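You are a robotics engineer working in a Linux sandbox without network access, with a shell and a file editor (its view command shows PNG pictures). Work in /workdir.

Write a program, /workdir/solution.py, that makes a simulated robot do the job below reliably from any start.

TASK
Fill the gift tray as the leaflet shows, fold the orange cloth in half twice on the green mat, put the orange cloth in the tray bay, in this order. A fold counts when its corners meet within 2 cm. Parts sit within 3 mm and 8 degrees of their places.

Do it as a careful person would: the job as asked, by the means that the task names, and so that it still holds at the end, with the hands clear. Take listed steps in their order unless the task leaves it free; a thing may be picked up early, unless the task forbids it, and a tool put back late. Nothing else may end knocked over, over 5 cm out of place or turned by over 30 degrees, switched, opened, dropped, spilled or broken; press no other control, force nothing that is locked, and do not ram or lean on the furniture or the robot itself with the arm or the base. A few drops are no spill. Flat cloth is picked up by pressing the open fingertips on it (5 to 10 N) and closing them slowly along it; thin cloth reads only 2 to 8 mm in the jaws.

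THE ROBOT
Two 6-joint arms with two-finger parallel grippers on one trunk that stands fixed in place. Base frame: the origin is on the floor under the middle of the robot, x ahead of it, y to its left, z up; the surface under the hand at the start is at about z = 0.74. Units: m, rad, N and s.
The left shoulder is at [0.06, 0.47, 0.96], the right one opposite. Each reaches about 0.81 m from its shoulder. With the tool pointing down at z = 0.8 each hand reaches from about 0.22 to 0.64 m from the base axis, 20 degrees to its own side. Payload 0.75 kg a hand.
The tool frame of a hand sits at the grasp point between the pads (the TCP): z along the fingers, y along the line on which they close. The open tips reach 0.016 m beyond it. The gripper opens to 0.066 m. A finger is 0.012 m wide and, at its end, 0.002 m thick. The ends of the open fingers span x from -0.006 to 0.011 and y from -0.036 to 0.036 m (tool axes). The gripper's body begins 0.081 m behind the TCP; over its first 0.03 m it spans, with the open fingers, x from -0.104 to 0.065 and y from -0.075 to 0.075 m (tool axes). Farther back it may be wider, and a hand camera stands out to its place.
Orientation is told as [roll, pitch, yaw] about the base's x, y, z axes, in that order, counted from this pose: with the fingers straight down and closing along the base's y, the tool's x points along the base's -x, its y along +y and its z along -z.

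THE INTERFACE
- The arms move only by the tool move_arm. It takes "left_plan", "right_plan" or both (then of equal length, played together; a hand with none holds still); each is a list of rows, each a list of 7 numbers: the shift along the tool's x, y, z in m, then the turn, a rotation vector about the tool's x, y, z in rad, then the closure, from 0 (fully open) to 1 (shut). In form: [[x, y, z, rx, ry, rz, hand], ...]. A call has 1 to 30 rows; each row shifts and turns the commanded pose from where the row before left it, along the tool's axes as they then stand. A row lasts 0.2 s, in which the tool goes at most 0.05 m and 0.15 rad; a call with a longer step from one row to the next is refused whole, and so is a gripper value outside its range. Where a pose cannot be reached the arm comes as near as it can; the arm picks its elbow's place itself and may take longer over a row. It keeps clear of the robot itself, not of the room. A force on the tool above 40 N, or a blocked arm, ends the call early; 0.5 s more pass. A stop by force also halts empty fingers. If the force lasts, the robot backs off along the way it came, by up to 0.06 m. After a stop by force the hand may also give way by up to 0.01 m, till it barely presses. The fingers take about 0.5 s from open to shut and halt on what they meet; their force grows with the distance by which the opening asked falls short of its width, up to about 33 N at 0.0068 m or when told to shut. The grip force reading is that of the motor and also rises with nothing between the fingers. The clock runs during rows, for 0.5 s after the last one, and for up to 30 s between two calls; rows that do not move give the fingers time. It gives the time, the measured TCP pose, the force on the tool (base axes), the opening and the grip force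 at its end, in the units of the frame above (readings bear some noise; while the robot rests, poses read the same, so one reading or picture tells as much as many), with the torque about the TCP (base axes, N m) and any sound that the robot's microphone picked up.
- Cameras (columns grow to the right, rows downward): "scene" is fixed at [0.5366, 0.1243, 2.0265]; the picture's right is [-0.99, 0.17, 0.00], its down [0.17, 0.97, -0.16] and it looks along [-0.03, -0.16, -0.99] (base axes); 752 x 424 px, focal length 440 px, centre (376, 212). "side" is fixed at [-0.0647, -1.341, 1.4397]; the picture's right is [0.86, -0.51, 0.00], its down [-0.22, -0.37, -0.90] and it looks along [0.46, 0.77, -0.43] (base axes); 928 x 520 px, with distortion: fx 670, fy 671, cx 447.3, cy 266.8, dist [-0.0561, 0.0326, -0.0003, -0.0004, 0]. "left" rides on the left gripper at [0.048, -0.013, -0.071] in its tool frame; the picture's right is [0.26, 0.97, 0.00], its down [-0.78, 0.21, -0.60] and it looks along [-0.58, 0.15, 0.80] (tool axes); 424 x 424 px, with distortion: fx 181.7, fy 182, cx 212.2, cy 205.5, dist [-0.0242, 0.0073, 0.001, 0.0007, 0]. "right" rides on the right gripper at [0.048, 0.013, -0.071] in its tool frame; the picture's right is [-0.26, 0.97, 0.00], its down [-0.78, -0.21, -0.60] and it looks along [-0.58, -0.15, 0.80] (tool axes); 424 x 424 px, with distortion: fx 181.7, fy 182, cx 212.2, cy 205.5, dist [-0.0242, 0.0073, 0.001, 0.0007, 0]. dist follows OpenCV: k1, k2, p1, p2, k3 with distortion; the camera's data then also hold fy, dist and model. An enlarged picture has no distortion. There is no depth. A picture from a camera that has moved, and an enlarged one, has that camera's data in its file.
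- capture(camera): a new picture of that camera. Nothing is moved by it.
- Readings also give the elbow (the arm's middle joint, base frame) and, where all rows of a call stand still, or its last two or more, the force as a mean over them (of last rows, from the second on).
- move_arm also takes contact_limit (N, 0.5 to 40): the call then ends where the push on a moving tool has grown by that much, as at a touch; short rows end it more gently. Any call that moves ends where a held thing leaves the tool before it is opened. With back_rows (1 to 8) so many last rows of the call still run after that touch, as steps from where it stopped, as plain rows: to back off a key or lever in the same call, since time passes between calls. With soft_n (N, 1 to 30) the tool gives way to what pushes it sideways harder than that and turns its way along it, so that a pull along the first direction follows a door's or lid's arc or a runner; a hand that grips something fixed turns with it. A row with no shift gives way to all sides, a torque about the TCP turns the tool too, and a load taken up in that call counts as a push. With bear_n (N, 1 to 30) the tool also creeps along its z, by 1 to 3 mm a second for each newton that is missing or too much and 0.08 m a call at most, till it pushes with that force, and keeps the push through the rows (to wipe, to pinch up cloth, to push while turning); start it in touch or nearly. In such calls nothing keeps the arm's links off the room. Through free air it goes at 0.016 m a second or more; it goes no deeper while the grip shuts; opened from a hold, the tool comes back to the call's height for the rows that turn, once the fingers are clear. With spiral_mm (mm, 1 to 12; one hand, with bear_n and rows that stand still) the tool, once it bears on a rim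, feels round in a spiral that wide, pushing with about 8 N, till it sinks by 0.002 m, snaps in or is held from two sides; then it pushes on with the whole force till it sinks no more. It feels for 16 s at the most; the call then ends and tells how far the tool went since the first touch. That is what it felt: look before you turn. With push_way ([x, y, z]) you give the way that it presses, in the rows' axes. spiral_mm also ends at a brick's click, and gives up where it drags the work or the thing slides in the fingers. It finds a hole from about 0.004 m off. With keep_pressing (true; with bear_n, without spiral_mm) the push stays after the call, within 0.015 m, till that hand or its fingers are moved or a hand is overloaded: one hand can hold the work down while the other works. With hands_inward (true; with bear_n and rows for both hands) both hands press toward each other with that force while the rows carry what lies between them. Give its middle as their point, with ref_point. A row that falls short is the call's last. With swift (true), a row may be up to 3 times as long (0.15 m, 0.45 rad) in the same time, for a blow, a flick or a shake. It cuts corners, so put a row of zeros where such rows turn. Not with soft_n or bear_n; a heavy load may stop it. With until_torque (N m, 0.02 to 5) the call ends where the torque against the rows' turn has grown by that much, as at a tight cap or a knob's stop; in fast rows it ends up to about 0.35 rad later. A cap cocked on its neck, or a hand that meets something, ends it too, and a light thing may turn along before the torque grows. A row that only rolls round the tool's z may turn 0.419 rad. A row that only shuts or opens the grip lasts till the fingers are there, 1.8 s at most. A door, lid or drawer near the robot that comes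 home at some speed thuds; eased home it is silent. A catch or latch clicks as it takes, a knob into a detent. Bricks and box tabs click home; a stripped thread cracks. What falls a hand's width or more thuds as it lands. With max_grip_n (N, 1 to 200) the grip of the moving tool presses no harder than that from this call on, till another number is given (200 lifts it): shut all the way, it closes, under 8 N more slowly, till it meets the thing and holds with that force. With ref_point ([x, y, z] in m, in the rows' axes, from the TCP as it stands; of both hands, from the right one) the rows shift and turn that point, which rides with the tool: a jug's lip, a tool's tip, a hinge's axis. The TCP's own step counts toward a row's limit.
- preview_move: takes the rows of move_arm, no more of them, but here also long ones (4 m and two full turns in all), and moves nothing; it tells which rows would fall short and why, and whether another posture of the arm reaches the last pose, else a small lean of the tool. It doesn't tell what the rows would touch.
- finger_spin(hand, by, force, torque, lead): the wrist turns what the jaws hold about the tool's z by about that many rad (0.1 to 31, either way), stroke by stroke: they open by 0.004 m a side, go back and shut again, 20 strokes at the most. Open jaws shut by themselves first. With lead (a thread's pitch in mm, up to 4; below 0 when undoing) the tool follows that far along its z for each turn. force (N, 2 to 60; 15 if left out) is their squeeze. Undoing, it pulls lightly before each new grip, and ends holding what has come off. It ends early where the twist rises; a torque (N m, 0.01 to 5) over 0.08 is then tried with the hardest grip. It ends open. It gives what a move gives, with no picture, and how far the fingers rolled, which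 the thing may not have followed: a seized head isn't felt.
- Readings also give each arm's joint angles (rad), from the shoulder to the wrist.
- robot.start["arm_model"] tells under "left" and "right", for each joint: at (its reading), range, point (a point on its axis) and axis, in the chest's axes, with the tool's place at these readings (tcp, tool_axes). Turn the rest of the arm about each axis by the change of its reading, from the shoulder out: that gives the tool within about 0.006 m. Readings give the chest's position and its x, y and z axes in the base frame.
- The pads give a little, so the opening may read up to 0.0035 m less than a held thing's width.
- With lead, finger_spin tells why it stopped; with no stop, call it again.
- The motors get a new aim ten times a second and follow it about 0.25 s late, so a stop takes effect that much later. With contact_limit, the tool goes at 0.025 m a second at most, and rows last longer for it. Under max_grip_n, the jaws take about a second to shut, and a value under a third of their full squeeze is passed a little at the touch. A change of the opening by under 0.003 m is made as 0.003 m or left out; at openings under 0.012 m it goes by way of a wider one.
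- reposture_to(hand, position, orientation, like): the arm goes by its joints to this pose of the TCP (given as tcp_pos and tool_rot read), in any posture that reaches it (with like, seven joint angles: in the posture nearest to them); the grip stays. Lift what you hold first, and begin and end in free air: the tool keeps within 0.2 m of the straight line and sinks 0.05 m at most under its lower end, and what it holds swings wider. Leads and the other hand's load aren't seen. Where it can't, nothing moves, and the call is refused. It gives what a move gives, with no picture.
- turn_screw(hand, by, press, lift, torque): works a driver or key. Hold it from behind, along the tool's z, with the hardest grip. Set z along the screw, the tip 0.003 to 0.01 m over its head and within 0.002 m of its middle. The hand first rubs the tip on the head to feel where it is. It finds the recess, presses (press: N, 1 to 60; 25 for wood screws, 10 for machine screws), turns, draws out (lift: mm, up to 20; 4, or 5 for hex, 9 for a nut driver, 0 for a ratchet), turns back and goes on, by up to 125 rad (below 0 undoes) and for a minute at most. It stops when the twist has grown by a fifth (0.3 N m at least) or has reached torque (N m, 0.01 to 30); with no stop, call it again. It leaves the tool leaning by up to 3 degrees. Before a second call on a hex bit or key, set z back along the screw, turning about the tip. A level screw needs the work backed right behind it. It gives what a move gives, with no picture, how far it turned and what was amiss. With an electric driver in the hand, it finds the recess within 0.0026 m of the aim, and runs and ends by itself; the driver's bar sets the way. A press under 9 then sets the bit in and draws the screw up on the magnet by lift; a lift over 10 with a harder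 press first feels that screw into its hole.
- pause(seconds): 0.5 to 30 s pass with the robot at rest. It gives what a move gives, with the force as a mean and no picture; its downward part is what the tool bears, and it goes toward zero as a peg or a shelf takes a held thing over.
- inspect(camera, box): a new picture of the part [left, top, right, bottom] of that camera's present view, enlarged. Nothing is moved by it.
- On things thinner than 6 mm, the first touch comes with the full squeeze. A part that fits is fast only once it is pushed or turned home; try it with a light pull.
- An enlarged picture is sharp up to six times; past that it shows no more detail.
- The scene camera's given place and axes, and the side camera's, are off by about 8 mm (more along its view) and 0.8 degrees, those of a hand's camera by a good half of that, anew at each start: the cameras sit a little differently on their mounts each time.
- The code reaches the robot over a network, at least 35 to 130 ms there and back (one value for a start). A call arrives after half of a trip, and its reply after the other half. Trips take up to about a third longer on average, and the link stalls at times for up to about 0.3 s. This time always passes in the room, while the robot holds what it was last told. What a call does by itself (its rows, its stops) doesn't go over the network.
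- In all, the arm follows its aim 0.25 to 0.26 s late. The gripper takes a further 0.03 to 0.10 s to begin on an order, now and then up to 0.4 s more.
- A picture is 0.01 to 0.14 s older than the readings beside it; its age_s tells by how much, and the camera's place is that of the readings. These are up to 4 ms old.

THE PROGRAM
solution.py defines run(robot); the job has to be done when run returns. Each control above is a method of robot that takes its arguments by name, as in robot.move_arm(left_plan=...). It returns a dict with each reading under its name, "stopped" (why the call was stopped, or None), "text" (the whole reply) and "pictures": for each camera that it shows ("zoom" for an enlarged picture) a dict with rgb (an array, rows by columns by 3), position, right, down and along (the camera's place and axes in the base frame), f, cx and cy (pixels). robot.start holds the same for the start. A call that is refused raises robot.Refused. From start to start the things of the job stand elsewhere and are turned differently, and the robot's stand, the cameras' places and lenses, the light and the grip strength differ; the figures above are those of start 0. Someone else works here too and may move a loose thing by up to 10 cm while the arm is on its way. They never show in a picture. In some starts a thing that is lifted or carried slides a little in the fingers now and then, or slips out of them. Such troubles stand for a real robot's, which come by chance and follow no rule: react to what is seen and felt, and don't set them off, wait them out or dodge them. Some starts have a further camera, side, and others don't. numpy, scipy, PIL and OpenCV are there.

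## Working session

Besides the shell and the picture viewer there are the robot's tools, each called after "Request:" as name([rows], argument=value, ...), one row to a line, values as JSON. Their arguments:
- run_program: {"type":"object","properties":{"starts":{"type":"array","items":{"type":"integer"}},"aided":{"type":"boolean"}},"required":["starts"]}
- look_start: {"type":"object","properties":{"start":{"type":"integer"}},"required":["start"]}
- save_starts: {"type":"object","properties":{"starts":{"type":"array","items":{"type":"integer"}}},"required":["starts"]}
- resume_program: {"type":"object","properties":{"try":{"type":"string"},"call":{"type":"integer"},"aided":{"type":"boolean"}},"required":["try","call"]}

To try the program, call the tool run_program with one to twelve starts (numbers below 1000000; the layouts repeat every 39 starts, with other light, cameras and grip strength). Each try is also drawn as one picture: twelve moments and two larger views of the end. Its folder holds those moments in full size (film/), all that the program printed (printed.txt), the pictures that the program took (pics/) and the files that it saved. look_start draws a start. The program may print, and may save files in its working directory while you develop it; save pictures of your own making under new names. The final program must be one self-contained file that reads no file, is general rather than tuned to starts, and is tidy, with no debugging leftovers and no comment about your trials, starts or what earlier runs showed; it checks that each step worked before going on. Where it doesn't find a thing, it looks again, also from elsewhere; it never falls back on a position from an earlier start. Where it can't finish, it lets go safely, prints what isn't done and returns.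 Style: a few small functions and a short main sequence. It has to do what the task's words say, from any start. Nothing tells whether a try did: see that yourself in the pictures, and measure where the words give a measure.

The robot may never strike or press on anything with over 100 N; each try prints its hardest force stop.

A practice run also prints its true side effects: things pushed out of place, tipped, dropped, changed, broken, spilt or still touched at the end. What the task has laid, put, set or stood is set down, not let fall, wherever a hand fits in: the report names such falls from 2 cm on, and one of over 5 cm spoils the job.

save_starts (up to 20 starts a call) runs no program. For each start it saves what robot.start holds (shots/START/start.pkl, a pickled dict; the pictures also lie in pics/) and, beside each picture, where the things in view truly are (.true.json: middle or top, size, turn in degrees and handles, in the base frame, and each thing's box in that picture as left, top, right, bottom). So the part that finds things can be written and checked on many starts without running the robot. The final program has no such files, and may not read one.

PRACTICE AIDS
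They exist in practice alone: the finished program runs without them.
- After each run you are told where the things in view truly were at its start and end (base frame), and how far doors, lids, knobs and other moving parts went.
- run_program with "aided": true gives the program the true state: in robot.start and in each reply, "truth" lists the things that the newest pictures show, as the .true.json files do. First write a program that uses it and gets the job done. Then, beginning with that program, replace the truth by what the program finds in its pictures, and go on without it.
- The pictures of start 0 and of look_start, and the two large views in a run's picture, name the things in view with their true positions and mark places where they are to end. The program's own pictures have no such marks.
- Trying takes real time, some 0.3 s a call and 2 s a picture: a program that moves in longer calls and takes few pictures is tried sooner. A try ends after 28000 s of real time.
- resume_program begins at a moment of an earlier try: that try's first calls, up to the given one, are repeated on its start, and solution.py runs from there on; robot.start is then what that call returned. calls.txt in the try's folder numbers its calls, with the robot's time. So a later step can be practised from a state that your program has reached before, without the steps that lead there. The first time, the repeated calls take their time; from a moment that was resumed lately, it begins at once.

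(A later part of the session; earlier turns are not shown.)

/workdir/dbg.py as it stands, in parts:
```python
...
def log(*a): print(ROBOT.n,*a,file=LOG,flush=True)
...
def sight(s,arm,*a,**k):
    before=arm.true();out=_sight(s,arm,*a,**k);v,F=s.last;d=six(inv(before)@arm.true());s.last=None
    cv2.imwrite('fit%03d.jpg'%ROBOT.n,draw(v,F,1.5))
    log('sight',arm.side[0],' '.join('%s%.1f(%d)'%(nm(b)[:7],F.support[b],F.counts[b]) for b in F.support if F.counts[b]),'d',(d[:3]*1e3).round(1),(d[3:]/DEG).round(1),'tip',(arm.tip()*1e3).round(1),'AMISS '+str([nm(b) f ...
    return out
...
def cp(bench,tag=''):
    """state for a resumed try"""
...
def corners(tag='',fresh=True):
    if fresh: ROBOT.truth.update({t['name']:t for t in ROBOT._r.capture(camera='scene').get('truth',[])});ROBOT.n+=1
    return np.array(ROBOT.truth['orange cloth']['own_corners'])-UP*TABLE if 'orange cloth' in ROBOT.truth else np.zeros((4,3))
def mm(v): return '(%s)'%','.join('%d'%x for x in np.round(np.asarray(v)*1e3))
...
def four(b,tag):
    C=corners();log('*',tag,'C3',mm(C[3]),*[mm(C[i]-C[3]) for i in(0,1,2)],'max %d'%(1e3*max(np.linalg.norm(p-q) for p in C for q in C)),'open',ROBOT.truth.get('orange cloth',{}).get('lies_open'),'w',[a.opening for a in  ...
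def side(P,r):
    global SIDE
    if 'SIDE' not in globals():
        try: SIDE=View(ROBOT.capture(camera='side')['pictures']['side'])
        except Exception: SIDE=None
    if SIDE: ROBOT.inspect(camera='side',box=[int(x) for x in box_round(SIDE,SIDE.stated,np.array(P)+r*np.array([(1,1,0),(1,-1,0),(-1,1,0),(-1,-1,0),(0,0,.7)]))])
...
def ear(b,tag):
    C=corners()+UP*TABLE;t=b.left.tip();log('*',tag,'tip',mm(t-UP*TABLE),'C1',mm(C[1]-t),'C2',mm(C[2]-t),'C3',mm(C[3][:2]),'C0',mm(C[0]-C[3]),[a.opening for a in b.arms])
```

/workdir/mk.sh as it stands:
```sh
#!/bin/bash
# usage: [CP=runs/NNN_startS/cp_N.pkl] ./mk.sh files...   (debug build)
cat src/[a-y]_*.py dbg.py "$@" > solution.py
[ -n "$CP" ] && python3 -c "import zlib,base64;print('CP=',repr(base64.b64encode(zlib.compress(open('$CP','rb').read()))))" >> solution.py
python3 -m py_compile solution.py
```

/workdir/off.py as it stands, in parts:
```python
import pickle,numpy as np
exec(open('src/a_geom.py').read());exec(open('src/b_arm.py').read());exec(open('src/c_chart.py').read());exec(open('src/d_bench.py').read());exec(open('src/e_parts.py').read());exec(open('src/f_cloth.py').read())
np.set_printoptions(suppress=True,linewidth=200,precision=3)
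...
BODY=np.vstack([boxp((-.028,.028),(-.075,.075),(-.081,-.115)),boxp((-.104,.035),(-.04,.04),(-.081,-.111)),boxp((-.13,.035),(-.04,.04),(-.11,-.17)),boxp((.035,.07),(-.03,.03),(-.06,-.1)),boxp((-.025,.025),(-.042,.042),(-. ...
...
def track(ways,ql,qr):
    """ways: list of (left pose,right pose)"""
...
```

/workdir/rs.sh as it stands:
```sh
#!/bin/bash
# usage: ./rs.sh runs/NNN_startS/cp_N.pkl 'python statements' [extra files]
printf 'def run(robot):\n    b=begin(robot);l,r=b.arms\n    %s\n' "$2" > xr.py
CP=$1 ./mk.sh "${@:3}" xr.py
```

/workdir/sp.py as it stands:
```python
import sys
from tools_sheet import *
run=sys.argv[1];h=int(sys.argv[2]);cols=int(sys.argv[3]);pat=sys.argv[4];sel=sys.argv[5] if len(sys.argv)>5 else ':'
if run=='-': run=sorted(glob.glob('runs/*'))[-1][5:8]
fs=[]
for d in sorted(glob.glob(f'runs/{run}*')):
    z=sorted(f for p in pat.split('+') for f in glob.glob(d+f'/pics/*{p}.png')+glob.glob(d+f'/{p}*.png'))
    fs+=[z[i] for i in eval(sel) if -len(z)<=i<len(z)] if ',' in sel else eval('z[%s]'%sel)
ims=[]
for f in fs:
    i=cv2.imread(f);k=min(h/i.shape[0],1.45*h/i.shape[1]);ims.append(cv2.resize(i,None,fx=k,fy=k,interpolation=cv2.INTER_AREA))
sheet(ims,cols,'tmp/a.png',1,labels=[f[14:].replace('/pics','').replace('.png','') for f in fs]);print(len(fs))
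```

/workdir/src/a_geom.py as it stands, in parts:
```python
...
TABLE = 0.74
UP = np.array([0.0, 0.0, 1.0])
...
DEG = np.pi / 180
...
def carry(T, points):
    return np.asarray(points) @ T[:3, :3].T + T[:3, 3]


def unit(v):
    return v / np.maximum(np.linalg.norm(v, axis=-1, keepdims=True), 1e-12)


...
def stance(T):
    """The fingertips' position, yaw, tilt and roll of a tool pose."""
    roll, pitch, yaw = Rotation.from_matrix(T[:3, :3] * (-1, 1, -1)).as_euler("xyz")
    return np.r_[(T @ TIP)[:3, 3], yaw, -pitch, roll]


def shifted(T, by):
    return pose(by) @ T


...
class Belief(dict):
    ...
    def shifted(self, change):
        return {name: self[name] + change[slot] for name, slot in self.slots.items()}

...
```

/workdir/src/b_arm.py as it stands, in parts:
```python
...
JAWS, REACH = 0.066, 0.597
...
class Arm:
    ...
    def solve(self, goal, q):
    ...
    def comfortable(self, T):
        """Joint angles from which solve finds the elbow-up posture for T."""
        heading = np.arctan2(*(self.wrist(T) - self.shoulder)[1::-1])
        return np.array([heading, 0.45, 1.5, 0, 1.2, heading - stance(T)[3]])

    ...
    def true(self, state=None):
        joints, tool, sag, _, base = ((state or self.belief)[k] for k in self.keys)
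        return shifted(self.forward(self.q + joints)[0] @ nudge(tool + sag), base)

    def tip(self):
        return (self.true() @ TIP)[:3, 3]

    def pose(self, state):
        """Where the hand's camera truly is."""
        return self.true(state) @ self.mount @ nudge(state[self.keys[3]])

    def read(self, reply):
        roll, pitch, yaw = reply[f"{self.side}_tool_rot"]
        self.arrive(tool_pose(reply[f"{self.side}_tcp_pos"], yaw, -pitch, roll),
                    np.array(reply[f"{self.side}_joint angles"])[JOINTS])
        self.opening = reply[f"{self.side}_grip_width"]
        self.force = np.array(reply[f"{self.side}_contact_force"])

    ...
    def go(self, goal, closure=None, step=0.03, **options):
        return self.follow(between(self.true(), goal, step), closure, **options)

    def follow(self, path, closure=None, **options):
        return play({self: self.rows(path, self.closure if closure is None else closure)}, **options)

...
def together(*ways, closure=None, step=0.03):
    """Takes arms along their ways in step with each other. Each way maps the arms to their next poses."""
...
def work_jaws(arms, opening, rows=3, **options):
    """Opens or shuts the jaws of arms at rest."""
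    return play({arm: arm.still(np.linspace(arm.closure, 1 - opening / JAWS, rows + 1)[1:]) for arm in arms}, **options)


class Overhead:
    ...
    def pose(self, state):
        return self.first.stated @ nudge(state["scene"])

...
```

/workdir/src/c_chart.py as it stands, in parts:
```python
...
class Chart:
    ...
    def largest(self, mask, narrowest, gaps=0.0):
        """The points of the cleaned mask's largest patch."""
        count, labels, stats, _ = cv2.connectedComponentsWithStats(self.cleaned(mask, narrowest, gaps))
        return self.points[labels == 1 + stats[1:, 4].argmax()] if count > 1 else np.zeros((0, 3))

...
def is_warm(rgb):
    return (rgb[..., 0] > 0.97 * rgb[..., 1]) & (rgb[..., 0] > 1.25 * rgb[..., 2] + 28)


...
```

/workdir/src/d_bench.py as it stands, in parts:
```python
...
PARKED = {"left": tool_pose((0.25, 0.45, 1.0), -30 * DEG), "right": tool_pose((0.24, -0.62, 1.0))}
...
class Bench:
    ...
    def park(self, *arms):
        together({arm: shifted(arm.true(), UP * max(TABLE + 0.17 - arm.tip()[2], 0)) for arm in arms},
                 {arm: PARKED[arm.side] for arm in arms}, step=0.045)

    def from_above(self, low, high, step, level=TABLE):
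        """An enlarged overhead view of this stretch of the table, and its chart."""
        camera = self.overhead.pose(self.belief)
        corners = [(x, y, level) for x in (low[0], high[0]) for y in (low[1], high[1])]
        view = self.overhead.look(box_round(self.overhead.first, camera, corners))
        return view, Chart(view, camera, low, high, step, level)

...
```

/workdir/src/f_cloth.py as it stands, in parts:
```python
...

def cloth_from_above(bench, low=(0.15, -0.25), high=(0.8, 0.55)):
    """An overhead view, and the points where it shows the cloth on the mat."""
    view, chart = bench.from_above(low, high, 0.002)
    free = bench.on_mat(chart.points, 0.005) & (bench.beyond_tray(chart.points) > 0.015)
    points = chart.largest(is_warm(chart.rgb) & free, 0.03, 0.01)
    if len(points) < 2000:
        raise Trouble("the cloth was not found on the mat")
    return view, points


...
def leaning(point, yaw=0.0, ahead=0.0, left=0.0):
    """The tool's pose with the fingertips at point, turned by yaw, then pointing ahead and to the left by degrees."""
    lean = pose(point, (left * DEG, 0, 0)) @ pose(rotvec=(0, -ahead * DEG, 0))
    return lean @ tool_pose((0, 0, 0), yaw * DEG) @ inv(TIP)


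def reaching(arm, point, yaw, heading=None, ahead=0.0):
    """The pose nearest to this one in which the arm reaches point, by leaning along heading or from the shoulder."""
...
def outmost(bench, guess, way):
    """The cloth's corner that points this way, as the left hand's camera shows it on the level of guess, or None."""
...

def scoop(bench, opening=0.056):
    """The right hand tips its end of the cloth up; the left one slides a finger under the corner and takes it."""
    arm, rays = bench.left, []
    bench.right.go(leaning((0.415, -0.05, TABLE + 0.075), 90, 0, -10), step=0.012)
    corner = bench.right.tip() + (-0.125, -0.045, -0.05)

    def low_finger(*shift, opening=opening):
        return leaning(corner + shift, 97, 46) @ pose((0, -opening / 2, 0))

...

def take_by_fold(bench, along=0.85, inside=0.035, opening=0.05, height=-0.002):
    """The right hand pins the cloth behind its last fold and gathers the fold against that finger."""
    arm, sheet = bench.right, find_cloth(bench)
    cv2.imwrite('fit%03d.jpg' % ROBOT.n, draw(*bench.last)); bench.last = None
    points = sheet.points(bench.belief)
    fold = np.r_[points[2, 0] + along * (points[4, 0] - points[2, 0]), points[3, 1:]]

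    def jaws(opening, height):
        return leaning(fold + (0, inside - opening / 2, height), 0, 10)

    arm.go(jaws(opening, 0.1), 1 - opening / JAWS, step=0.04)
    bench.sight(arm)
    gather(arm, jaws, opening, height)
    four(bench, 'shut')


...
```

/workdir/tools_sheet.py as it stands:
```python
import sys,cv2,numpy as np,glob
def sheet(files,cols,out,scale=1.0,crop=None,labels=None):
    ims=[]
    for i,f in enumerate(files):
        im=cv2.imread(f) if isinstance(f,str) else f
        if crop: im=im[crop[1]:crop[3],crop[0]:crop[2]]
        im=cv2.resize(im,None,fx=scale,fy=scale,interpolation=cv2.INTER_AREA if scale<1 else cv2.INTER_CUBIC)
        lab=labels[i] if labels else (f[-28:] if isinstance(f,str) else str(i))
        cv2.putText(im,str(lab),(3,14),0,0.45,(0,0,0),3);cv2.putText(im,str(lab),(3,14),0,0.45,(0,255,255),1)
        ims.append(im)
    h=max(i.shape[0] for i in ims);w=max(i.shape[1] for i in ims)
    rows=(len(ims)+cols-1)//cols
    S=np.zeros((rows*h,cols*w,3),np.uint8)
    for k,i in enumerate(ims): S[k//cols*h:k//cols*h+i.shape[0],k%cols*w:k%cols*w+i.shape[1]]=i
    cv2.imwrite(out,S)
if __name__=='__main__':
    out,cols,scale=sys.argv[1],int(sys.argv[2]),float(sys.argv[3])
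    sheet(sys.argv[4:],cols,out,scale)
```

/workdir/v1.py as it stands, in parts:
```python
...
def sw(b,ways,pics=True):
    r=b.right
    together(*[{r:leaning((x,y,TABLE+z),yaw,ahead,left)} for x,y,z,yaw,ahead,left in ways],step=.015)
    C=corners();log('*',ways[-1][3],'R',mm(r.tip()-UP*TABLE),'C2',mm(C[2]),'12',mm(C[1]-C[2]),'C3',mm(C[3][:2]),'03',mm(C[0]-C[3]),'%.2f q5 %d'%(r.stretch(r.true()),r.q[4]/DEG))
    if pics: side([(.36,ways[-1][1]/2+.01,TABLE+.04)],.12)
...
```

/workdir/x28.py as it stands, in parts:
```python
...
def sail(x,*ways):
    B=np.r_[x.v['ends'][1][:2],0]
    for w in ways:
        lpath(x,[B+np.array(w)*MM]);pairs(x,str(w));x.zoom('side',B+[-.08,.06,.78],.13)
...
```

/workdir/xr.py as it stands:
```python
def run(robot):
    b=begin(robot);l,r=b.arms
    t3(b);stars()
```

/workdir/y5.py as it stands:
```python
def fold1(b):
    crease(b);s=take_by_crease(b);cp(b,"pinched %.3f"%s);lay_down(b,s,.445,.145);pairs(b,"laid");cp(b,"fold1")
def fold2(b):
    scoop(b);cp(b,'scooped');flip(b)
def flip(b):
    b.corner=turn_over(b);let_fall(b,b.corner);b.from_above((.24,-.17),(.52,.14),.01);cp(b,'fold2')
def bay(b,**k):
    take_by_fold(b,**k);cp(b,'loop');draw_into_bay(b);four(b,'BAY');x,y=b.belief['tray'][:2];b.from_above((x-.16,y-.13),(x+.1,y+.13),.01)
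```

View /workdir/runs/053_start20/film.png

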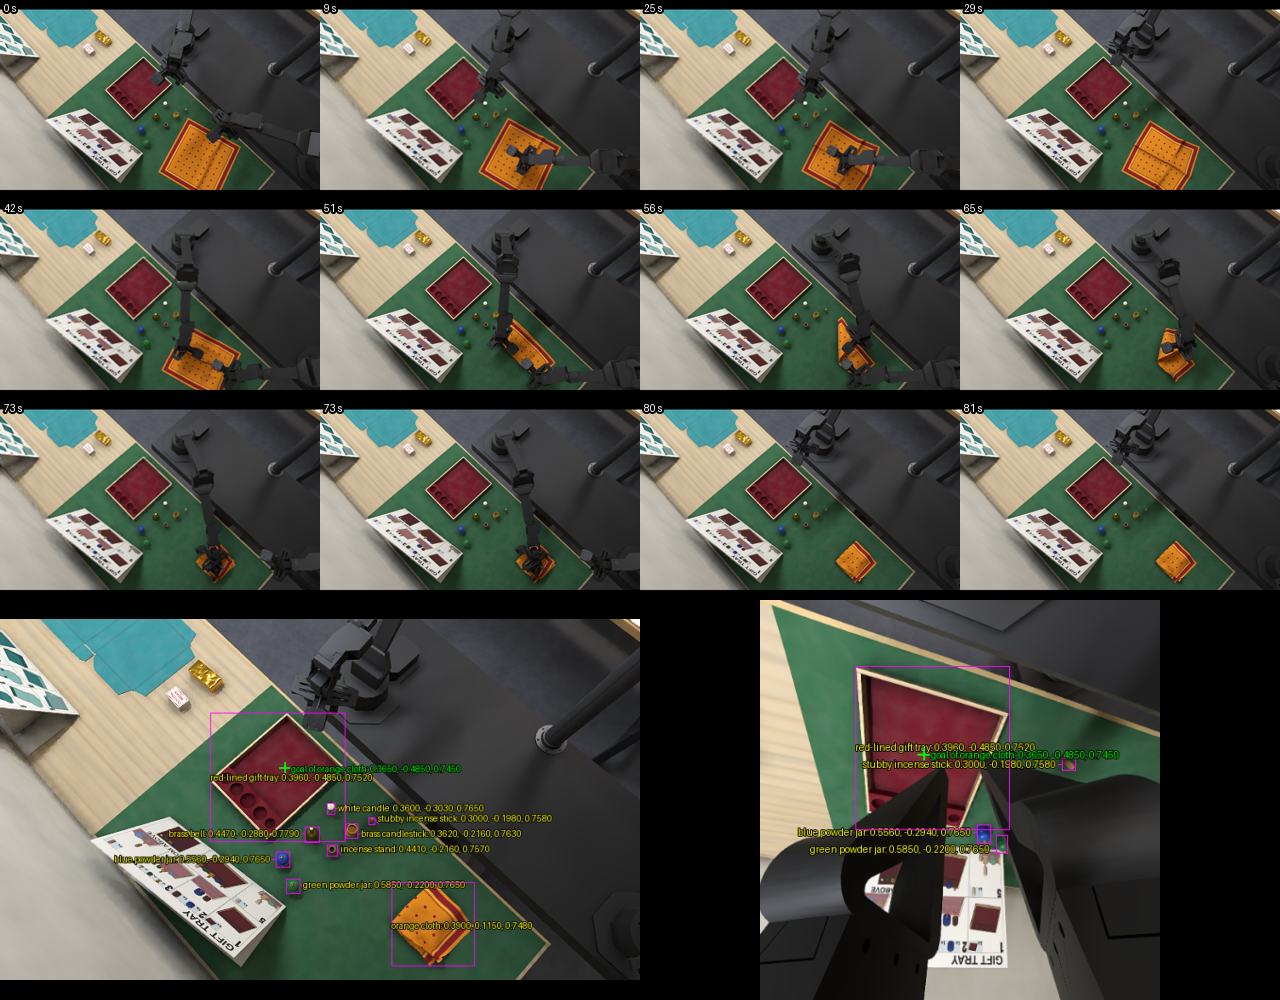

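```bash
cd /workdir; cat /tmp/k1.py 2>/dev/null | head -20; cat > /tmp/k2.py <<'E'
exec(open('off.py').read())
def headed(p,heading,roll,pitch): return pose(p,UP*heading*DEG)@leaning((0,0,0),roll,pitch)
def P(x,y,z): return np.array([x,y,TABLE+z])
def plat(T):
    a=carry(T,BODY);return 1e3*np.maximum(a[:,0]-.17,a[:,2]-.84).min()
for h in(-10,-20,-30):
  print('heading',h)
  lf=lambda p,roll,o=0: headed(p,h,roll,46)@pose((0,o/2,0))
  W=[(lf(P(.32,-.10,.01),-90,.056),leaning(P(.47,-.085,.095),90,5,-8)),
   (lf(P(.37,-.12,.01),-90,.056),leaning(P(.47,-.085,.095),90,5,-8)),
   (lf(P(.35,-.11,.08),-65),reaching(Rr,P(.48,-.12,.11),(65+h)*DEG)),
   (lf(P(.335,-.11,.125),-30),reaching(Rr,P(.47,-.15,.14),(35+h)*DEG)),
   (lf(P(.325,-.11,.155),5),reaching(Rr,P(.46,-.15,.155),(0+h)*DEG)),
   (lf(P(.33,-.06,.115),35),reaching(Rr,P(.465,-.11,.115),(-30+h)*DEG)),
   (lf(P(.34,0,.07),65),reaching(Rr,P(.475,-.05,.07),(-60+h)*DEG)),
   (lf(P(.355,.045,.04),80),reaching(Rr,P(.49,0,.04),(-85+h)*DEG)),
   (lf(P(.36,.075,.02),85),reaching(Rr,P(.495,.03,.026),(-90+h)*DEG))]
  track(W,L.solve(W[0][0],L.comfortable(W[0][0])),Rr.solve(W[0][1],Rr.comfortable(W[0][1])))
  print([int(plat(l)) for l,r in W],np.round(stance(W[-1][1])[3:]/DEG))
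E
python3 /tmp/k2.py
```

```text
exec(open('off.py').read())
span=.125
def H(x,y,h,yaw,ahead,hd,*far,rise=0):
    l=pose((x,y,TABLE+h),UP*hd*DEG)@leaning((0,0,0),yaw,ahead)
    return l,leaning((x+np.sqrt(span**2-rise**2),y,TABLE+h+rise),*far)
S=leaning((.415,-.055,TABLE+.075),90,0,-10)
W=[(PARKED['left'],S),(leaning((.3,.1,.92),-60,25),S),(leaning((.27,-.05,TABLE+.07),-90,46),S),(leaning((.32,-.08,TABLE+.035),-90,46),S),
H(.31,-.10,.08,-65,50,0,70,0,-10,rise=.03),H(.31,-.12,.12,-30,50,-8,35,0,-5,rise=.02),H(.305,-.125,.155,5,50,-15,0,0,0),
H(.33,-.085,.115,35,48,-5,-30,0,5),H(.33,-.035,.07,68,45,0,-60,0,10),H(.33,.015,.04,86,45,0,-85,0,18),H(.33,.045,.026,88,45,0,-90,0,25),H(.33,.07,.016,88,45,0,-90,0,30)]
track(W,L.solve(W[0][0],L.comfortable(W[0][0])),Rr.solve(W[0][1],Rr.comfortable(W[0][1])))
print(np.round(L.limits/DEG))
heading -10
gap 69 low 39 143 stretch 0.565 0.580 q5 46 84 [175.  47.  58.] [ -9.  84. -42.]
gap 33 low 39 143 stretch 0.597 0.580 q5 44 84 [175.  45.  51.] [ -9.  84. -42.]
gap 37 low 85 167 stretch 0.594 0.579 q5 45 78 [175.  47.  77.] [ -0.  78. -15.]
gap 60 low 126 197 stretch 0.576 0.558 q5 47 77 [175.  50. 111.] [ 0. 78. 13.]
gap 58 low 158 212 stretch 0.575 0.541 q5 48 77 [175.  51. 145.] [ 0. 78. 48.]
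gap 68 low 116 172 stretch 0.565 0.554 q5 47 77 [175.  67. 175.] [ 0. 77. 81.]
gap 75 low 75 123 stretch 0.508 0.578 q5 89 74 [175. 126. 175.] [  0.  75. 115.]
gap 67 low 47 82 stretch 0.448 0.579 q5 125 60 [175. 126. 175.] [  0.  60. 142.]
gap 61 low 28 61 stretch 0.408 0.579 q5 125 51 [175. 126. 175.] [  0.  51. 149.]
[10, 36, 31, 47, 58, 37, 24, 28, 23] [-98. -19.  12.]
heading -20
gap 66 low 39 143 stretch 0.544 0.580 q5 41 84 [175.  41.  51.] [ -9.  84. -42.]
gap 30 low 39 143 stretch 0.577 0.580 q5 38 84 [175.  39.  43.] [ -9.  84. -42.]
gap 32 low 85 167 stretch 0.573 0.580 q5 39 78 [175.  41.  70.] [-0. 78. -5.]
gap 64 low 126 197 stretch 0.553 0.558 q5 41 77 [175.  43. 103.] [ 0. 78. 23.]
gap 57 low 158 212 stretch 0.553 0.540 q5 42 77 [175.  45. 137.] [ 0. 78. 58.]
gap 65 low 116 172 stretch 0.542 0.553 q5 40 77 [175.  41. 173.] [ 0. 77. 91.]
gap 76 low 75 123 stretch 0.485 0.577 q5 48 74 [175. 126. 175.] [  0.  75. 125.]
gap 69 low 47 83 stretch 0.426 0.579 q5 125 60 [175. 126. 175.] [  0.  60. 152.]
gap 68 low 28 63 stretch 0.387 0.578 q5 125 51 [175. 126. 175.] [  0.  51. 159.]
[0, 30, 34, 47, 60, 37, 32, 31, 26] [-109.  -20.    8.]
heading -30
gap 63 low 39 143 stretch 0.525 0.580 q5 34 84 [175.  34.  44.] [ -9.  84. -42.]
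gap 26 low 39 143 stretch 0.560 0.580 q5 31 84 [175.  31.  35.] [ -9.  84. -42.]
gap 28 low 85 167 stretch 0.557 0.580 q5 31 78 [175.  34.  62.] [ 0. 78.  5.]
gap 69 low 126 197 stretch 0.533 0.558 q5 33 77 [175.  36.  94.] [ 0. 78. 33.]
gap 59 low 158 212 stretch 0.533 0.540 q5 35 77 [175.  37. 127.] [ 0. 78. 68.]
gap 64 low 116 172 stretch 0.522 0.553 q5 33 77 [175.  34. 166.] [  0.  77. 101.]
gap 69 low 75 123 stretch 0.466 0.577 q5 32 74 [175. 101. 175.] [  0.  74. 135.]
gap 69 low 47 84 stretch 0.408 0.578 q5 121 60 [175. 126. 175.] [  0.  60. 162.]
gap 71 low 28 65 stretch 0.370 0.578 q5 125 50 [175. 126. 175.] [  0.  51. 169.]
[-3, 20, 34, 50, 61, 42, 40, 37, 33] [-119.  -22.    4.]
```

```bash
cd /workdir; python3 /tmp/k1.py; sed -i 's/^  W=\[(lf/  S=leaning(P(.47,-.085,.095),90,5,-8);W=[(PARKED["left"],S),(leaning((.3,.1,.92),-70,25),S),(lf/' /tmp/k2.py; python3 /tmp/k2.py
```

```text
gap 278 low 300 126 stretch 0.307 0.582 q5 80 88 [ -0.  81. -24.] [ -6.  88. -37.]
gap 56 low 211 126 stretch 0.432 0.582 q5 59 88 [-27.  59.  21.] [ -6.  88. -37.]
gap 47 low 79 126 stretch 0.526 0.582 q5 60 88 [-52.  66.  19.] [ -6.  88. -37.]
gap 42 low 44 126 stretch 0.564 0.582 q5 65 88 [-51.  66.  12.] [ -6.  88. -37.]
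gap 47 low 80 158 stretch 0.580 0.577 q5 66 86 [-52.  73.  33.] [ -7.  86. -21.]
gap 59 low 113 192 stretch 0.581 0.562 q5 68 81 [-52.  69.  60.] [-4. 82. 10.]
gap 49 low 151 212 stretch 0.578 0.545 q5 62 77 [-52.  63.  90.] [ 0. 77. 43.]
gap 59 low 113 167 stretch 0.565 0.551 q5 63 73 [-52.  64. 130.] [ 4. 73. 71.]
gap 65 low 77 118 stretch 0.547 0.563 q5 59 67 [-53.  59. 174.] [  8.  68. 102.]
gap 65 low 49 84 stretch 0.503 0.573 q5 52 60 [-60.  52. 175.] [ 14.  61. 126.]
gap 66 low 36 65 stretch 0.453 0.577 q5 48 55 [-65.  49. 175.] [ 21.  55. 127.]
gap 66 low 26 47 stretch 0.428 0.583 q5 46 52 [-70.  46. 175.] [ 25.  52. 125.]
[[-175.  175.]
 [-104.   70.]
 [   2.  178.]
 [-175.  175.]
 [-105.  126.]
 [-175.  175.]]
heading -10
gap 308 low 300 143 stretch 0.307 0.580 q5 80 84 [ -0.  81. -24.] [ -9.  84. -42.]
gap 93 low 211 143 stretch 0.432 0.580 q5 59 84 [-27.  59.  11.] [ -9.  84. -42.]
gap 58 low 39 143 stretch 0.565 0.580 q5 56 84 [-52.  57.   4.] [ -9.  84. -42.]
gap 33 low 39 143 stretch 0.597 0.580 q5 57 84 [-47.  61.  -9.] [ -9.  84. -42.]
gap 37 low 85 167 stretch 0.594 0.579 q5 60 78 [-49.  61.  22.] [ -0.  78. -15.]
gap 60 low 126 197 stretch 0.576 0.558 q5 61 77 [-47.  64.  54.] [ 0. 78. 13.]
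gap 58 low 158 212 stretch 0.575 0.541 q5 65 77 [-47.  67.  88.] [ 0. 78. 48.]
gap 68 low 116 172 stretch 0.565 0.554 q5 55 77 [-53.  56. 130.] [ 0. 77. 81.]
gap 75 low 75 123 stretch 0.508 0.578 q5 45 74 [-64.  46. 175.] [  0.  75. 115.]
gap 67 low 47 82 stretch 0.448 0.579 q5 40 60 [-75.  40. 175.] [  0.  60. 142.]
gap 61 low 28 61 stretch 0.408 0.579 q5 37 51 [-84.  38. 175.] [  0.  51. 149.]
[200, 111, 10, 36, 31, 47, 58, 37, 24, 28, 23] [-98. -19.  12.]
heading -20
gap 308 low 300 143 stretch 0.307 0.580 q5 80 84 [ -0.  81. -24.] [ -9.  84. -42.]
gap 93 low 211 143 stretch 0.432 0.580 q5 59 84 [-27.  59.  11.] [ -9.  84. -42.]
gap 58 low 39 143 stretch 0.544 0.580 q5 45 84 [-57.  46.   2.] [ -9.  84. -42.]
gap 30 low 39 143 stretch 0.577 0.580 q5 46 84 [-50.  48. -10.] [ -9.  84. -42.]
gap 32 low 85 167 stretch 0.573 0.580 q5 48 78 [-52.  49.  19.] [-0. 78. -5.]
gap 64 low 126 197 stretch 0.553 0.558 q5 50 77 [-49.  53.  51.] [ 0. 78. 23.]
gap 57 low 158 212 stretch 0.553 0.540 q5 53 77 [-47.  55.  84.] [ 0. 78. 58.]
gap 65 low 116 172 stretch 0.542 0.553 q5 45 77 [-56.  45. 126.] [ 0. 77. 91.]
gap 76 low 75 123 stretch 0.485 0.577 q5 36 74 [-72.  37. 174.] [  0.  75. 125.]
gap 69 low 47 83 stretch 0.426 0.579 q5 32 60 [-88.  32. 175.] [  0.  60. 152.]
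gap 68 low 28 63 stretch 0.387 0.578 q5 31 51 [-100.   31.  175.] [  0.  51. 159.]
[200, 111, 0, 30, 34, 47, 60, 37, 32, 31, 26] [-109.  -20.    8.]
heading -30
gap 308 low 300 143 stretch 0.307 0.580 q5 80 84 [ -0.  81. -24.] [ -9.  84. -42.]
gap 93 low 211 143 stretch 0.432 0.580 q5 59 84 [-27.  59.  11.] [ -9.  84. -42.]
gap 55 low 39 143 stretch 0.525 0.580 q5 35 84 [-61.  35.  -0.] [ -9.  84. -42.]
gap 26 low 39 143 stretch 0.560 0.580 q5 35 84 [-51.  36. -15.] [ -9.  84. -42.]
gap 28 low 85 167 stretch 0.557 0.580 q5 36 78 [-54.  38.  15.] [ 0. 78.  5.]
gap 69 low 126 197 stretch 0.533 0.558 q5 39 77 [-49.  42.  45.] [ 0. 78. 33.]
gap 59 low 158 212 stretch 0.533 0.540 q5 42 77 [-47.  44.  77.] [ 0. 78. 68.]
gap 64 low 116 172 stretch 0.522 0.553 q5 34 77 [-59.  35. 122.] [  0.  77. 101.]
gap 69 low 75 123 stretch 0.466 0.577 q5 27 74 [-81.  27. 175.] [  0.  74. 135.]
gap 69 low 47 84 stretch 0.408 0.578 q5 24 60 [-104.   25.  175.] [  0.  60. 162.]
gap 71 low 28 65 stretch 0.370 0.578 q5 25 50 [-120.   26.  175.] [  0.  51. 169.]
[200, 111, -3, 20, 34, 50, 61, 42, 40, 37, 33] [-119.  -22.    4.]
```

```bash
cd /workdir; cat >> v1.py <<'E'
def t4(b):
    sw(b,[(.455,-.02,.045,90,0,0),(.465,-.055,.075,90,5,-5)])
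    sw(b,[(.47,-.08,.095,90,7,-10)])
    sw(b,[(.47,-.09,.12,90,7,-10)])
    sw(b,[(.47,-.10,.14,90,7,-10)])
    sw(b,[(.47,-.10,.14,70,7,-10)])
    sw(b,[(.47,-.10,.14,50,7,-10)])
    sw(b,[(.47,-.10,.14,50,20,-10)])
    b.from_above((.22,-.2),(.52,.3),.01)
E
./rs.sh runs/120_start1/cp_195.pkl 't4(b);stars()' v1.py
```

```text
(no output)
```

Request:
resume_program(try="120_start1", call=195, aided=true)

```text
start 1: the program ran to its end; ended at 300 s after 23 calls; force stops 0; side effects: gift cloth is still touched; picture: runs/125_start1/film.png
truly, at the start (base frame, m): incense stand middle [0.493, -0.096, 0.757], turned 58.0 degrees; blue powder jar middle [0.398, -0.11, 0.765], turned -89.0 degrees; brass bell middle [0.353, -0.034, 0.779], turned 152.0 degrees; green powder jar middle [0.579, -0.018, 0.765], turned -121.0 degrees; brass candlestick middle [0.477, -0.012, 0.763], turned -71.0 degrees; white candle middle [0.261, -0.127, 0.765], turned -165.0 degrees; stubby incense stick middle [0.26, -0.024, 0.758], turned -95.0 degrees; orange cloth middle [0.484, 0.206, 0.742], its own corners [[0.321, 0.377, 0.74], [0.307, 0.048, 0.74], [0.647, 0.033, 0.74], [0.661, 0.363, 0.74]], 100% lying open; green mat top [0.547, 0.02, 0.74], turned -90.0 degrees; tray bay top [0.365, -0.285, 0.745], turned -90.0 degrees; red-lined gift tray middle [0.396, -0.285, 0.752], turned -90.0 degrees
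truly, at the end (base frame, m): incense stand middle [0.511, -0.191, 0.769], turned 57.0 degrees; blue powder jar middle [0.511, -0.232, 0.777], turned -80.0 degrees; brass bell middle [0.513, -0.283, 0.791], turned 151.0 degrees; green powder jar middle [0.511, -0.331, 0.777], turned 148.0 degrees; brass candlestick middle [0.512, -0.377, 0.775], turned -56.0 degrees; white candle middle [0.513, -0.377, 0.807], turned -166.0 degrees; stubby incense stick middle [0.512, -0.191, 0.792], turned -96.0 degrees; orange cloth middle [0.436, -0.009, 0.777], its own corners [[0.345, 0.135, 0.74], [0.436, -0.17, 0.77], [0.437, -0.18, 0.769], [0.342, 0.13, 0.74]], 32% lying open; green mat top [0.547, 0.02, 0.74], turned -90.0 degrees; tray bay top [0.365, -0.285, 0.745], turned -90.0 degrees; red-lined gift tray middle [0.396, -0.285, 0.752], turned -90.0 degrees; leaflet middle [0.781, -0.178, 0.873], turned -89.0 degrees
197 * 90 R (466,-56,71) C2 (347,-109,11) 12 (-1,6,0) C3 (313,229) 03 (4,3,0) 0.59 q5 84
201 * 90 R (468,-80,94) C2 (361,-143,23) 12 (-1,6,0) C3 (325,192) 03 (3,4,0) 0.58 q5 86
204 * 90 R (469,-91,122) C2 (374,-166,46) 12 (0,5,-1) C3 (332,163) 03 (3,4,0) 0.58 q5 88
207 * 90 R (470,-100,139) C2 (387,-184,59) 12 (0,6,-1) C3 (338,140) 03 (3,5,0) 0.58 q5 88
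210 * 70 R (471,-99,140) C2 (423,-185,36) 12 (1,9,0) C3 (339,134) 03 (3,5,0) 0.58 q5 90
213 * 50 R (471,-98,140) C2 (428,-182,33) 12 (1,10,0) C3 (341,131) 03 (3,6,0) 0.58 q5 89
216 * 50 R (468,-99,139) C2 (437,-180,29) 12 (-1,10,1) C3 (342,130) 03 (3,6,0) 0.54 q5 73
```

```bash
cd /workdir; python3 sp.py - 300 4 zoom
```

```text
8
```

View /workdir/tmp/a.png

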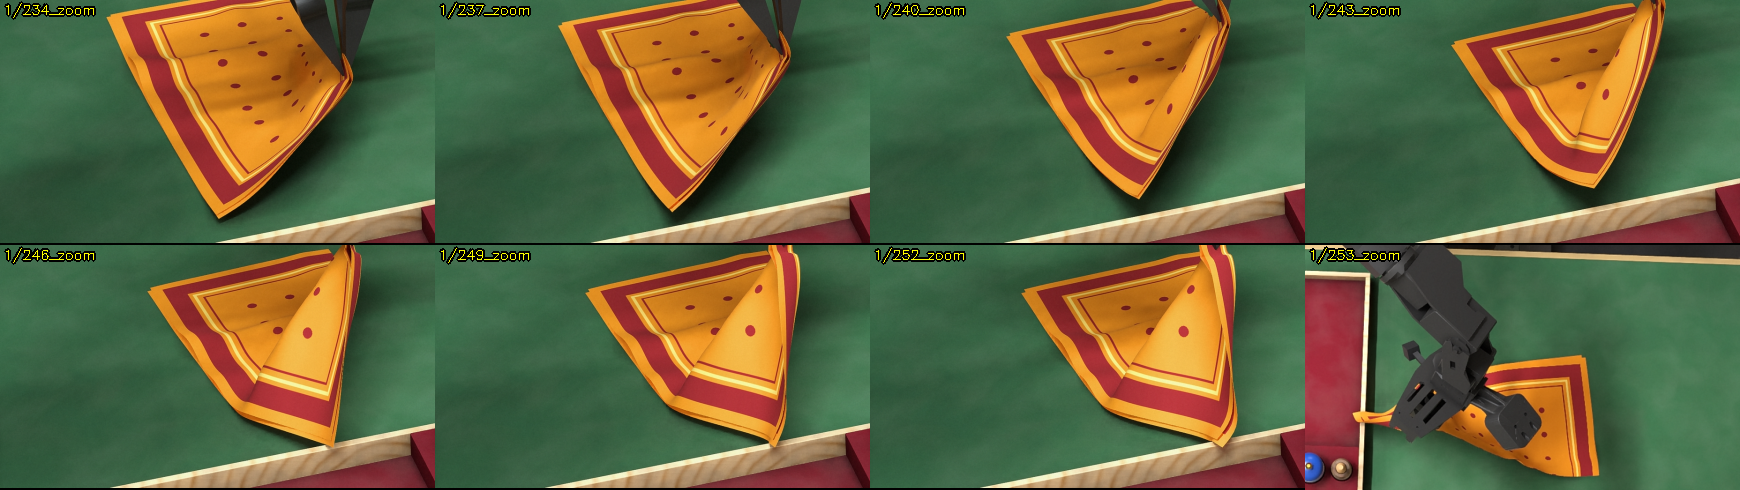

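```bash
cd /workdir; cp src/f_cloth.py old/f_cloth_v3.py; python3 - <<'E'
s=open('src/f_cloth.py').read()
a=s.index('def scoop(');b=s.index('def take_by_fold(')
new='''def headed(point, heading, roll, pitch):
    return pose(point, UP * heading * DEG) @ leaning((0, 0, 0), roll, pitch)


def scoop(bench, opening=0.05, heading=-15, sail=(0.455, -0.06, 0.095, 7, -10)):
    """The right hand tips its end of the cloth up; the left one slides a finger under the corner and takes it."""
    arm, rays = bench.left, []
    bench.right.go(leaning(np.array(sail[:3]) + UP * TABLE, 90, *sail[3:]), step=0.012)
    corner = bench.right.tip() + (-0.11, -0.06, -0.07)

    def low_finger(*shift, opening=opening):
        return headed(corner + shift, heading, 108, 46) @ pose((0, -opening / 2, 0))

    together(*[{arm: headed((0.3, y, 0.96), heading, yaw, ahead)} for y, yaw, ahead in
               ((0.35, -80, 0), (0.25, -145, 0), (0.12, -205, 15), (0.02, -240, 30))],
             closure=1 - opening / JAWS, step=0.045)
    for place in ((-0.03, 0.05, 0.06), (-0.03, 0.01, 0.02)):
        arm.go(low_finger(*place), step=0.025)
        bench.sight(arm)
        point = outmost(bench, corner, (-1, -1, 0))
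        if point is not None:
            way = arm.pose(bench.belief)[:3, 3] - point
            rays.append((point, way / way[2]))
    C = corners() + UP * TABLE
    if len(rays) == 2:
        (p, u), (q, v) = rays
        corner = (p + q + (u + v) * ((q - p) @ (u - v)) / ((u - v) @ (u - v) + 0.04)) / 2
    log('* tri', len(rays), mm(corner - C[2]), 'C2', mm(C[2] - UP * TABLE), 'C1', mm(C[1] - C[2]))
    corner = C[2]
    along = unit((bench.right.tip() - corner) * (1, 1, 0))
    inside = 0.024 * along + 0.018 * np.cross(UP, along)
    low = UP * max(-0.02, TABLE + 0.003 - corner[2])
    together(*[{arm: low_finger(*inside + low + (x, -0.2 * x, 0))} for x in (-0.035, 0)], step=0.008)
    side([corner + (.04, 0, 0)], .06)
    shares = np.r_[np.linspace(0.1, 1, 10), 1, 1]
    arm.follow([low_finger(*inside + low * (1 - t) + UP * 0.008 * t, opening=opening * (1 - t)) for t in shares],
               1 - opening * (1 - shares) / JAWS)
    ear(bench, 'shut'); side([corner + (.04, 0, 0)], .06)


def lower_corners(bench):
    """The near and the far corner of the cloth's left end."""
    _, points = cloth_from_above(bench, (0.24, -0.02), (0.58, 0.26), 0.001)
    near, far = (points[np.argmax(points @ way)] for way in ((-1, 1, 0), (1, 1.5, 0)))
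    C = corners(); log('* C3', mm(C[3][:2]), mm(C[0] - C[3]), 'seen', mm((near - C[3])[:2]), 'far', mm((far - near)[:2]))
    return near, far


# Steps of the turn: how far short of the lower corner and how high the hands are, the left hand's roll and lean
# ahead, and the right hand's yaw.
TURNING = [(0.16, 0.115, 215, 48, -30), (0.11, 0.07, 248, 45, -60), (0.06, 0.04, 266, 45, -85),
           (0.03, 0.026, 268, 45, -90)]


def turn_over(bench, dx=0.02):
    """Both hands draw the right end up and back, then pull it low over the rest till the corners meet."""
    left, right = bench.arms
    span = np.linalg.norm(left.tip() - right.tip())
    log('* span %.3f' % span)

    def hands(point, heading, height, roll, ahead, far_yaw, rise=0.0, more=0.008):
        point = np.r_[point[:2], TABLE + height]
        far = carry(pose(point, UP * heading * DEG), (np.sqrt((span + more) ** 2 - rise ** 2), 0, rise))
        return {left: headed(point, heading, roll, ahead), right: reaching(right, far, (far_yaw + heading) * DEG)}

    together(hands((0.34, -0.10), 0, 0.08, 115, 50, 70, rise=0.035, more=0.002),
             hands((0.32, -0.115), -5, 0.125, 150, 50, 40, rise=0.02, more=0.005),
             hands((0.31, -0.125), -12, 0.155, 185, 50, 5), step=0.012)
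    ear(bench, 'hung'); side([left.tip() + (.06, 0.05, -.07)], .13)
    near, far = lower_corners(bench)
    ahead = unit(far - near)
    heading = np.arctan2(ahead[1], ahead[0]) / DEG
    for back, *rest in TURNING:
        together(hands(near + dx * ahead - back * np.cross(UP, ahead), heading, *rest), step=0.012)
        side([left.tip() * (1, 1, 0) + (.06, 0, .77)], .11)
    ear(bench, 'turned')
    bench.corner = near, ahead, heading
    cp(bench, 'turned')


def let_fall(bench, dx=0.02, short=0.014):
    """The right hand lets go; the left one lays its corner on the lower one and draws back."""
    left, right = bench.arms
    near, ahead, heading = bench.corner
    right.go(shifted(right.true(), (0, 0.012, -0.008)), step=0.008)
    work_jaws([right], 0.016, 1)
    far = right.tip()
    bench.park(right); side([far - (.06, 0.03, .01)], .11)
    point = near + dx * ahead - short * np.cross(UP, ahead) + UP * 0.018
    left.go(headed(point, heading, 268, 45), step=0.006)
    ear(bench, 'laid'); t = left.tip()
    work_jaws([left], 0.016, 1)
    left.go(shifted(left.true(), -0.025 * ahead + UP * 0.01), step=0.01)
    together({left: shifted(left.true(), UP * 0.15)}, *[{left: headed((0.3, y, 0.96), 0, yaw, 0)} for y, yaw in ((0.25, -90),)], step=0.04)
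    bench.park(left); side([far - (.06, 0.03, .01)], .11)
    C = four(bench, 'FOLD2'); log('* fell', mm((C[1] - t)[:2]), mm((C[2] - t)[:2]))


'''
s=s[:a]+new+s[b:]
s=s.replace('def cloth_from_above(bench, low=(0.15, -0.25), high=(0.8, 0.55)):','def cloth_from_above(bench, low=(0.15, -0.25), high=(0.8, 0.55), step=0.002):').replace('bench.from_above(low, high, 0.002)','bench.from_above(low, high, step)')
s=s.replace('points = chart.largest(is_warm(chart.rgb) & free, 0.03, 0.01)','points = chart.largest(is_warm(chart.rgb) & free, 0.03 if step > 0.001 else 0.004, 0.01)')
open('src/f_cloth.py','w').write(s)
s=open('y5.py').read().replace('b.corner=turn_over(b);let_fall(b,b.corner)','turn_over(b);let_fall(b)').replace('(.52,.14)','(.56,.16)');open('y5.py','w').write(s)
E
cat > /tmp/k3.py <<'E'
exec(open('off.py').read())
def P(x,y,z): return np.array([x,y,TABLE+z])
def plat(T):
    a=carry(T,BODY);return 1e3*np.maximum(a[:,0]-.17,a[:,2]-.84).min()
S=leaning(P(.455,-.06,.095),90,7,-10);K=P(.345,-.12,.025);h=-15
lf=lambda s,o=.05: headed(K+s,h,108,46)@pose((0,-o/2,0))
W=[(PARKED['left'],S)]+[(headed((.3,y,.96),h,a,b),S) for y,a,b in((0.35, -80, 0), (0.25, -145, 0), (0.12, -205, 15), (0.02, -240, 30))]
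W+=[(lf(s),S) for s in((-0.03, 0.05, 0.06), (-0.03, 0.01, 0.02),(-.022,.035,-.02),(.013,.028,-.02))]
def hands(point, heading, height, roll, ahead, far_yaw, rise=0.0, more=0.008,span=.12):
        point = np.r_[point[:2], TABLE + height]
        far = carry(pose(point, UP * heading * DEG), (np.sqrt((span + more) ** 2 - rise ** 2), 0, rise))
        return headed(point, heading, roll, ahead), reaching(Rr, far, (far_yaw + heading) * DEG)
W+=[hands((0.34, -0.10), 0, 0.08, 115, 50, 70, rise=0.035, more=0.002),hands((0.32, -0.115), -5, 0.125, 150, 50, 40, rise=0.02, more=0.005),hands((0.31, -0.125), -12, 0.155, 185, 50, 5)]
W+=[hands((.345-.2*b,.085-b),-12,*r) for b,*r in TURNING]
track(W,L.solve(W[0][0],L.comfortable(W[0][0])),Rr.solve(W[0][1],Rr.comfortable(W[0][1])))
print([int(plat(l)) for l,r in W],np.round(stance(W[-1][1])[3:]/DEG))
E
python3 /tmp/k3.py
```

```text
gap 279 low 300 140 stretch 0.307 0.589 q5 80 87 [ -0.  81. -24.] [-12.  88. -39.]
gap 160 low 276 140 stretch 0.346 0.589 q5 72 87 [ -0.  73. -68.] [-12.  88. -39.]
gap 117 low 276 140 stretch 0.390 0.589 q5 72 87 [  -0.   73. -117.] [-12.  88. -39.]
gap 75 low 263 140 stretch 0.434 0.589 q5 63 87 [ -12.   64. -154.] [-12.  88. -39.]
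gap 76 low 244 140 stretch 0.478 0.589 q5 60 87 [ -29.   61. -172.] [-12.  88. -39.]
gap 44 low 106 140 stretch 0.509 0.589 q5 49 87 [ -56.   50. -157.] [-12.  88. -39.]
gap 45 low 66 140 stretch 0.547 0.589 q5 50 87 [ -54.   52. -160.] [-12.  88. -39.]
gap 50 low 26 140 stretch 0.540 0.589 q5 46 87 [ -60.   46. -151.] [-12.  88. -39.]
gap 34 low 26 140 stretch 0.543 0.589 q5 45 87 [ -57.   46. -157.] [-12.  88. -39.]
gap 38 low 78 172 stretch 0.578 0.583 q5 51 78 [ -53.   70. -148.] [ -0.  78. -27.]
gap 63 low 101 202 stretch 0.580 0.554 q5 70 77 [ -52.   70. -118.] [ 0. 78.  7.]
gap 60 low 132 212 stretch 0.579 0.535 q5 66 75 [-52.  66. -89.] [ 0. 75. 47.]
gap 61 low 98 172 stretch 0.567 0.540 q5 56 74 [-56.  57. -48.] [ 0. 75. 86.]
gap 64 low 75 127 stretch 0.517 0.573 q5 47 74 [-60.  48.  -7.] [  0.  77. 119.]
gap 57 low 49 88 stretch 0.468 0.579 q5 41 66 [-70.  41.  23.] [  0.  67. 146.]
gap 53 low 35 68 stretch 0.422 0.579 q5 38 58 [-78.  39.  33.] [  0.  58. 153.]
[200, 176, 176, 163, 144, 29, 16, 14, 46, 1, 2, 32, -1, -1, 5, 5] [-101.  -14.    7.]
```

```bash
cd /workdir; python3 - <<'E'
s=open('src/f_cloth.py').read()
s=s.replace('hands((0.34, -0.10), 0, 0.08, 115, 50, 70','hands((0.355, -0.095), 0, 0.085, 112, 46, 70').replace('hands((0.32, -0.115), -5, 0.125, 150, 50, 40','hands((0.335, -0.11), -8, 0.14, 150, 48, 40').replace('hands((0.31, -0.125), -12, 0.155, 185, 50, 5)','hands((0.325, -0.12), -12, 0.16, 185, 48, 5)')
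s=s.replace('[(0.16, 0.115, 215, 48, -30), (0.11, 0.07, 248, 45, -60), (0.06, 0.04, 266, 45, -85),','[(0.16, 0.135, 215, 46, -30), (0.11, 0.09, 248, 44, -60), (0.06, 0.045, 266, 44, -85),').replace('heading, 108, 46)','heading, 104, 46)')
open('src/f_cloth.py','w').write(s)
E
./rs.sh runs/120_start1/cp_195.pkl 'fold2(b);stars()' y5.py
```

```text
(no output)
```

Request:
resume_program(try="120_start1", call=195, aided=true)

```text
start 1: the program ran to its end; ended at 346 s after 43 calls; force stops 0; side effects: none; picture: runs/126_start1/film.png
truly, at the start (base frame, m): incense stand middle [0.493, -0.096, 0.757], turned 58.0 degrees; blue powder jar middle [0.398, -0.11, 0.765], turned -89.0 degrees; brass bell middle [0.353, -0.034, 0.779], turned 152.0 degrees; green powder jar middle [0.579, -0.018, 0.765], turned -121.0 degrees; brass candlestick middle [0.477, -0.012, 0.763], turned -71.0 degrees; white candle middle [0.261, -0.127, 0.765], turned -165.0 degrees; stubby incense stick middle [0.26, -0.024, 0.758], turned -95.0 degrees; orange cloth middle [0.484, 0.206, 0.742], its own corners [[0.321, 0.377, 0.74], [0.307, 0.048, 0.74], [0.647, 0.033, 0.74], [0.661, 0.363, 0.74]], 100% lying open; green mat top [0.547, 0.02, 0.74], turned -90.0 degrees; tray bay top [0.365, -0.285, 0.745], turned -90.0 degrees; red-lined gift tray middle [0.396, -0.285, 0.752], turned -90.0 degrees
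truly, at the end (base frame, m): incense stand middle [0.511, -0.191, 0.769], turned 57.0 degrees; blue powder jar middle [0.511, -0.232, 0.777], turned -80.0 degrees; brass bell middle [0.513, -0.283, 0.791], turned 151.0 degrees; green powder jar middle [0.511, -0.331, 0.777], turned 148.0 degrees; brass candlestick middle [0.512, -0.377, 0.775], turned -56.0 degrees; white candle middle [0.513, -0.377, 0.807], turned -166.0 degrees; stubby incense stick middle [0.512, -0.191, 0.792], turned -96.0 degrees; orange cloth middle [0.417, 0.004, 0.746], its own corners [[0.349, 0.077, 0.741], [0.366, 0.085, 0.741], [0.37, 0.091, 0.756], [0.343, 0.074, 0.74]], 22% lying open; green mat top [0.547, 0.02, 0.74], turned -90.0 degrees; tray bay top [0.365, -0.285, 0.745], turned -90.0 degrees; gold parcel middle [0.337, -0.675, 0.757], turned -85.0 degrees; wick packet middle [0.447, -0.675, 0.755], turned -93.0 degrees; teal box lid flap middle [0.412, -0.783, 0.741], turned to 0.0 degrees (shut 90.0, open 0.0); teal box left lid wing middle [0.276, -0.896, 0.741], turned to 0.0 degrees (shut 90.0, open 0.0); teal box lid middle [0.412, -0.899, 0.741], turned to 0.0 degrees (shut 90.0, open 0.0)
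truly, parts that move: teal box lid flap turns from 90 (shut) to 0 (open) degrees: 0 at the start, 0 to 0 on the way, 0 at the end; teal box left lid wing turns from 90 (shut) to 0 (open) degrees: 0 at the start, 0 to 0 on the way, 0 at the end; teal box lid turns from 90 (shut) to 0 (open) degrees: 0 at the start, 0 to 0 on the way, 0 at the end
196 WRIST left 61 0.478 [  72.   18.   87.  -29.   61. -172.]
205 * tri 2 (14,3,-6) C2 (360,-130,19) C1 (-2,6,-1)
205 WRIST left 47 0.557 [  71.   61.   58.  -55.   47. -166.]
210 * shut tip (369,-100,25) C1 (-13,-22,1) C2 (-11,-30,-8) C3 (315,201) C0 (3,4,1) [0.0017, 0.0017]
211 * span 0.115
213 * hung tip (323,-121,160) C1 (5,0,6) C2 (-5,-14,12) C3 (345,88) C0 (3,1,0) [0.0017, 0.0017]
216 * C3 (345,81) (3,0,0) seen (10,3) far (160,-31)
225 * turned tip (369,52,24) C1 (-3,17,-7) C2 (-6,14,11) C3 (343,74) C0 (6,3,1) [0.0017, 0.0017]
231 * laid tip (371,67,18) C1 (-3,17,-7) C2 (-4,14,11) C3 (343,74) C0 (6,3,1) [0.0017, 0.0157]
237 * FOLD2 C3 (343,74,0) (6,3,1) (23,11,1) (27,17,16) max 35 open 0.22 w [0.0157, 0.0157]
237 * fell (-5,18) (-1,24)
```

```bash
cd /workdir; python3 sp.py - 280 5 zoom+left
```

```text
15
```

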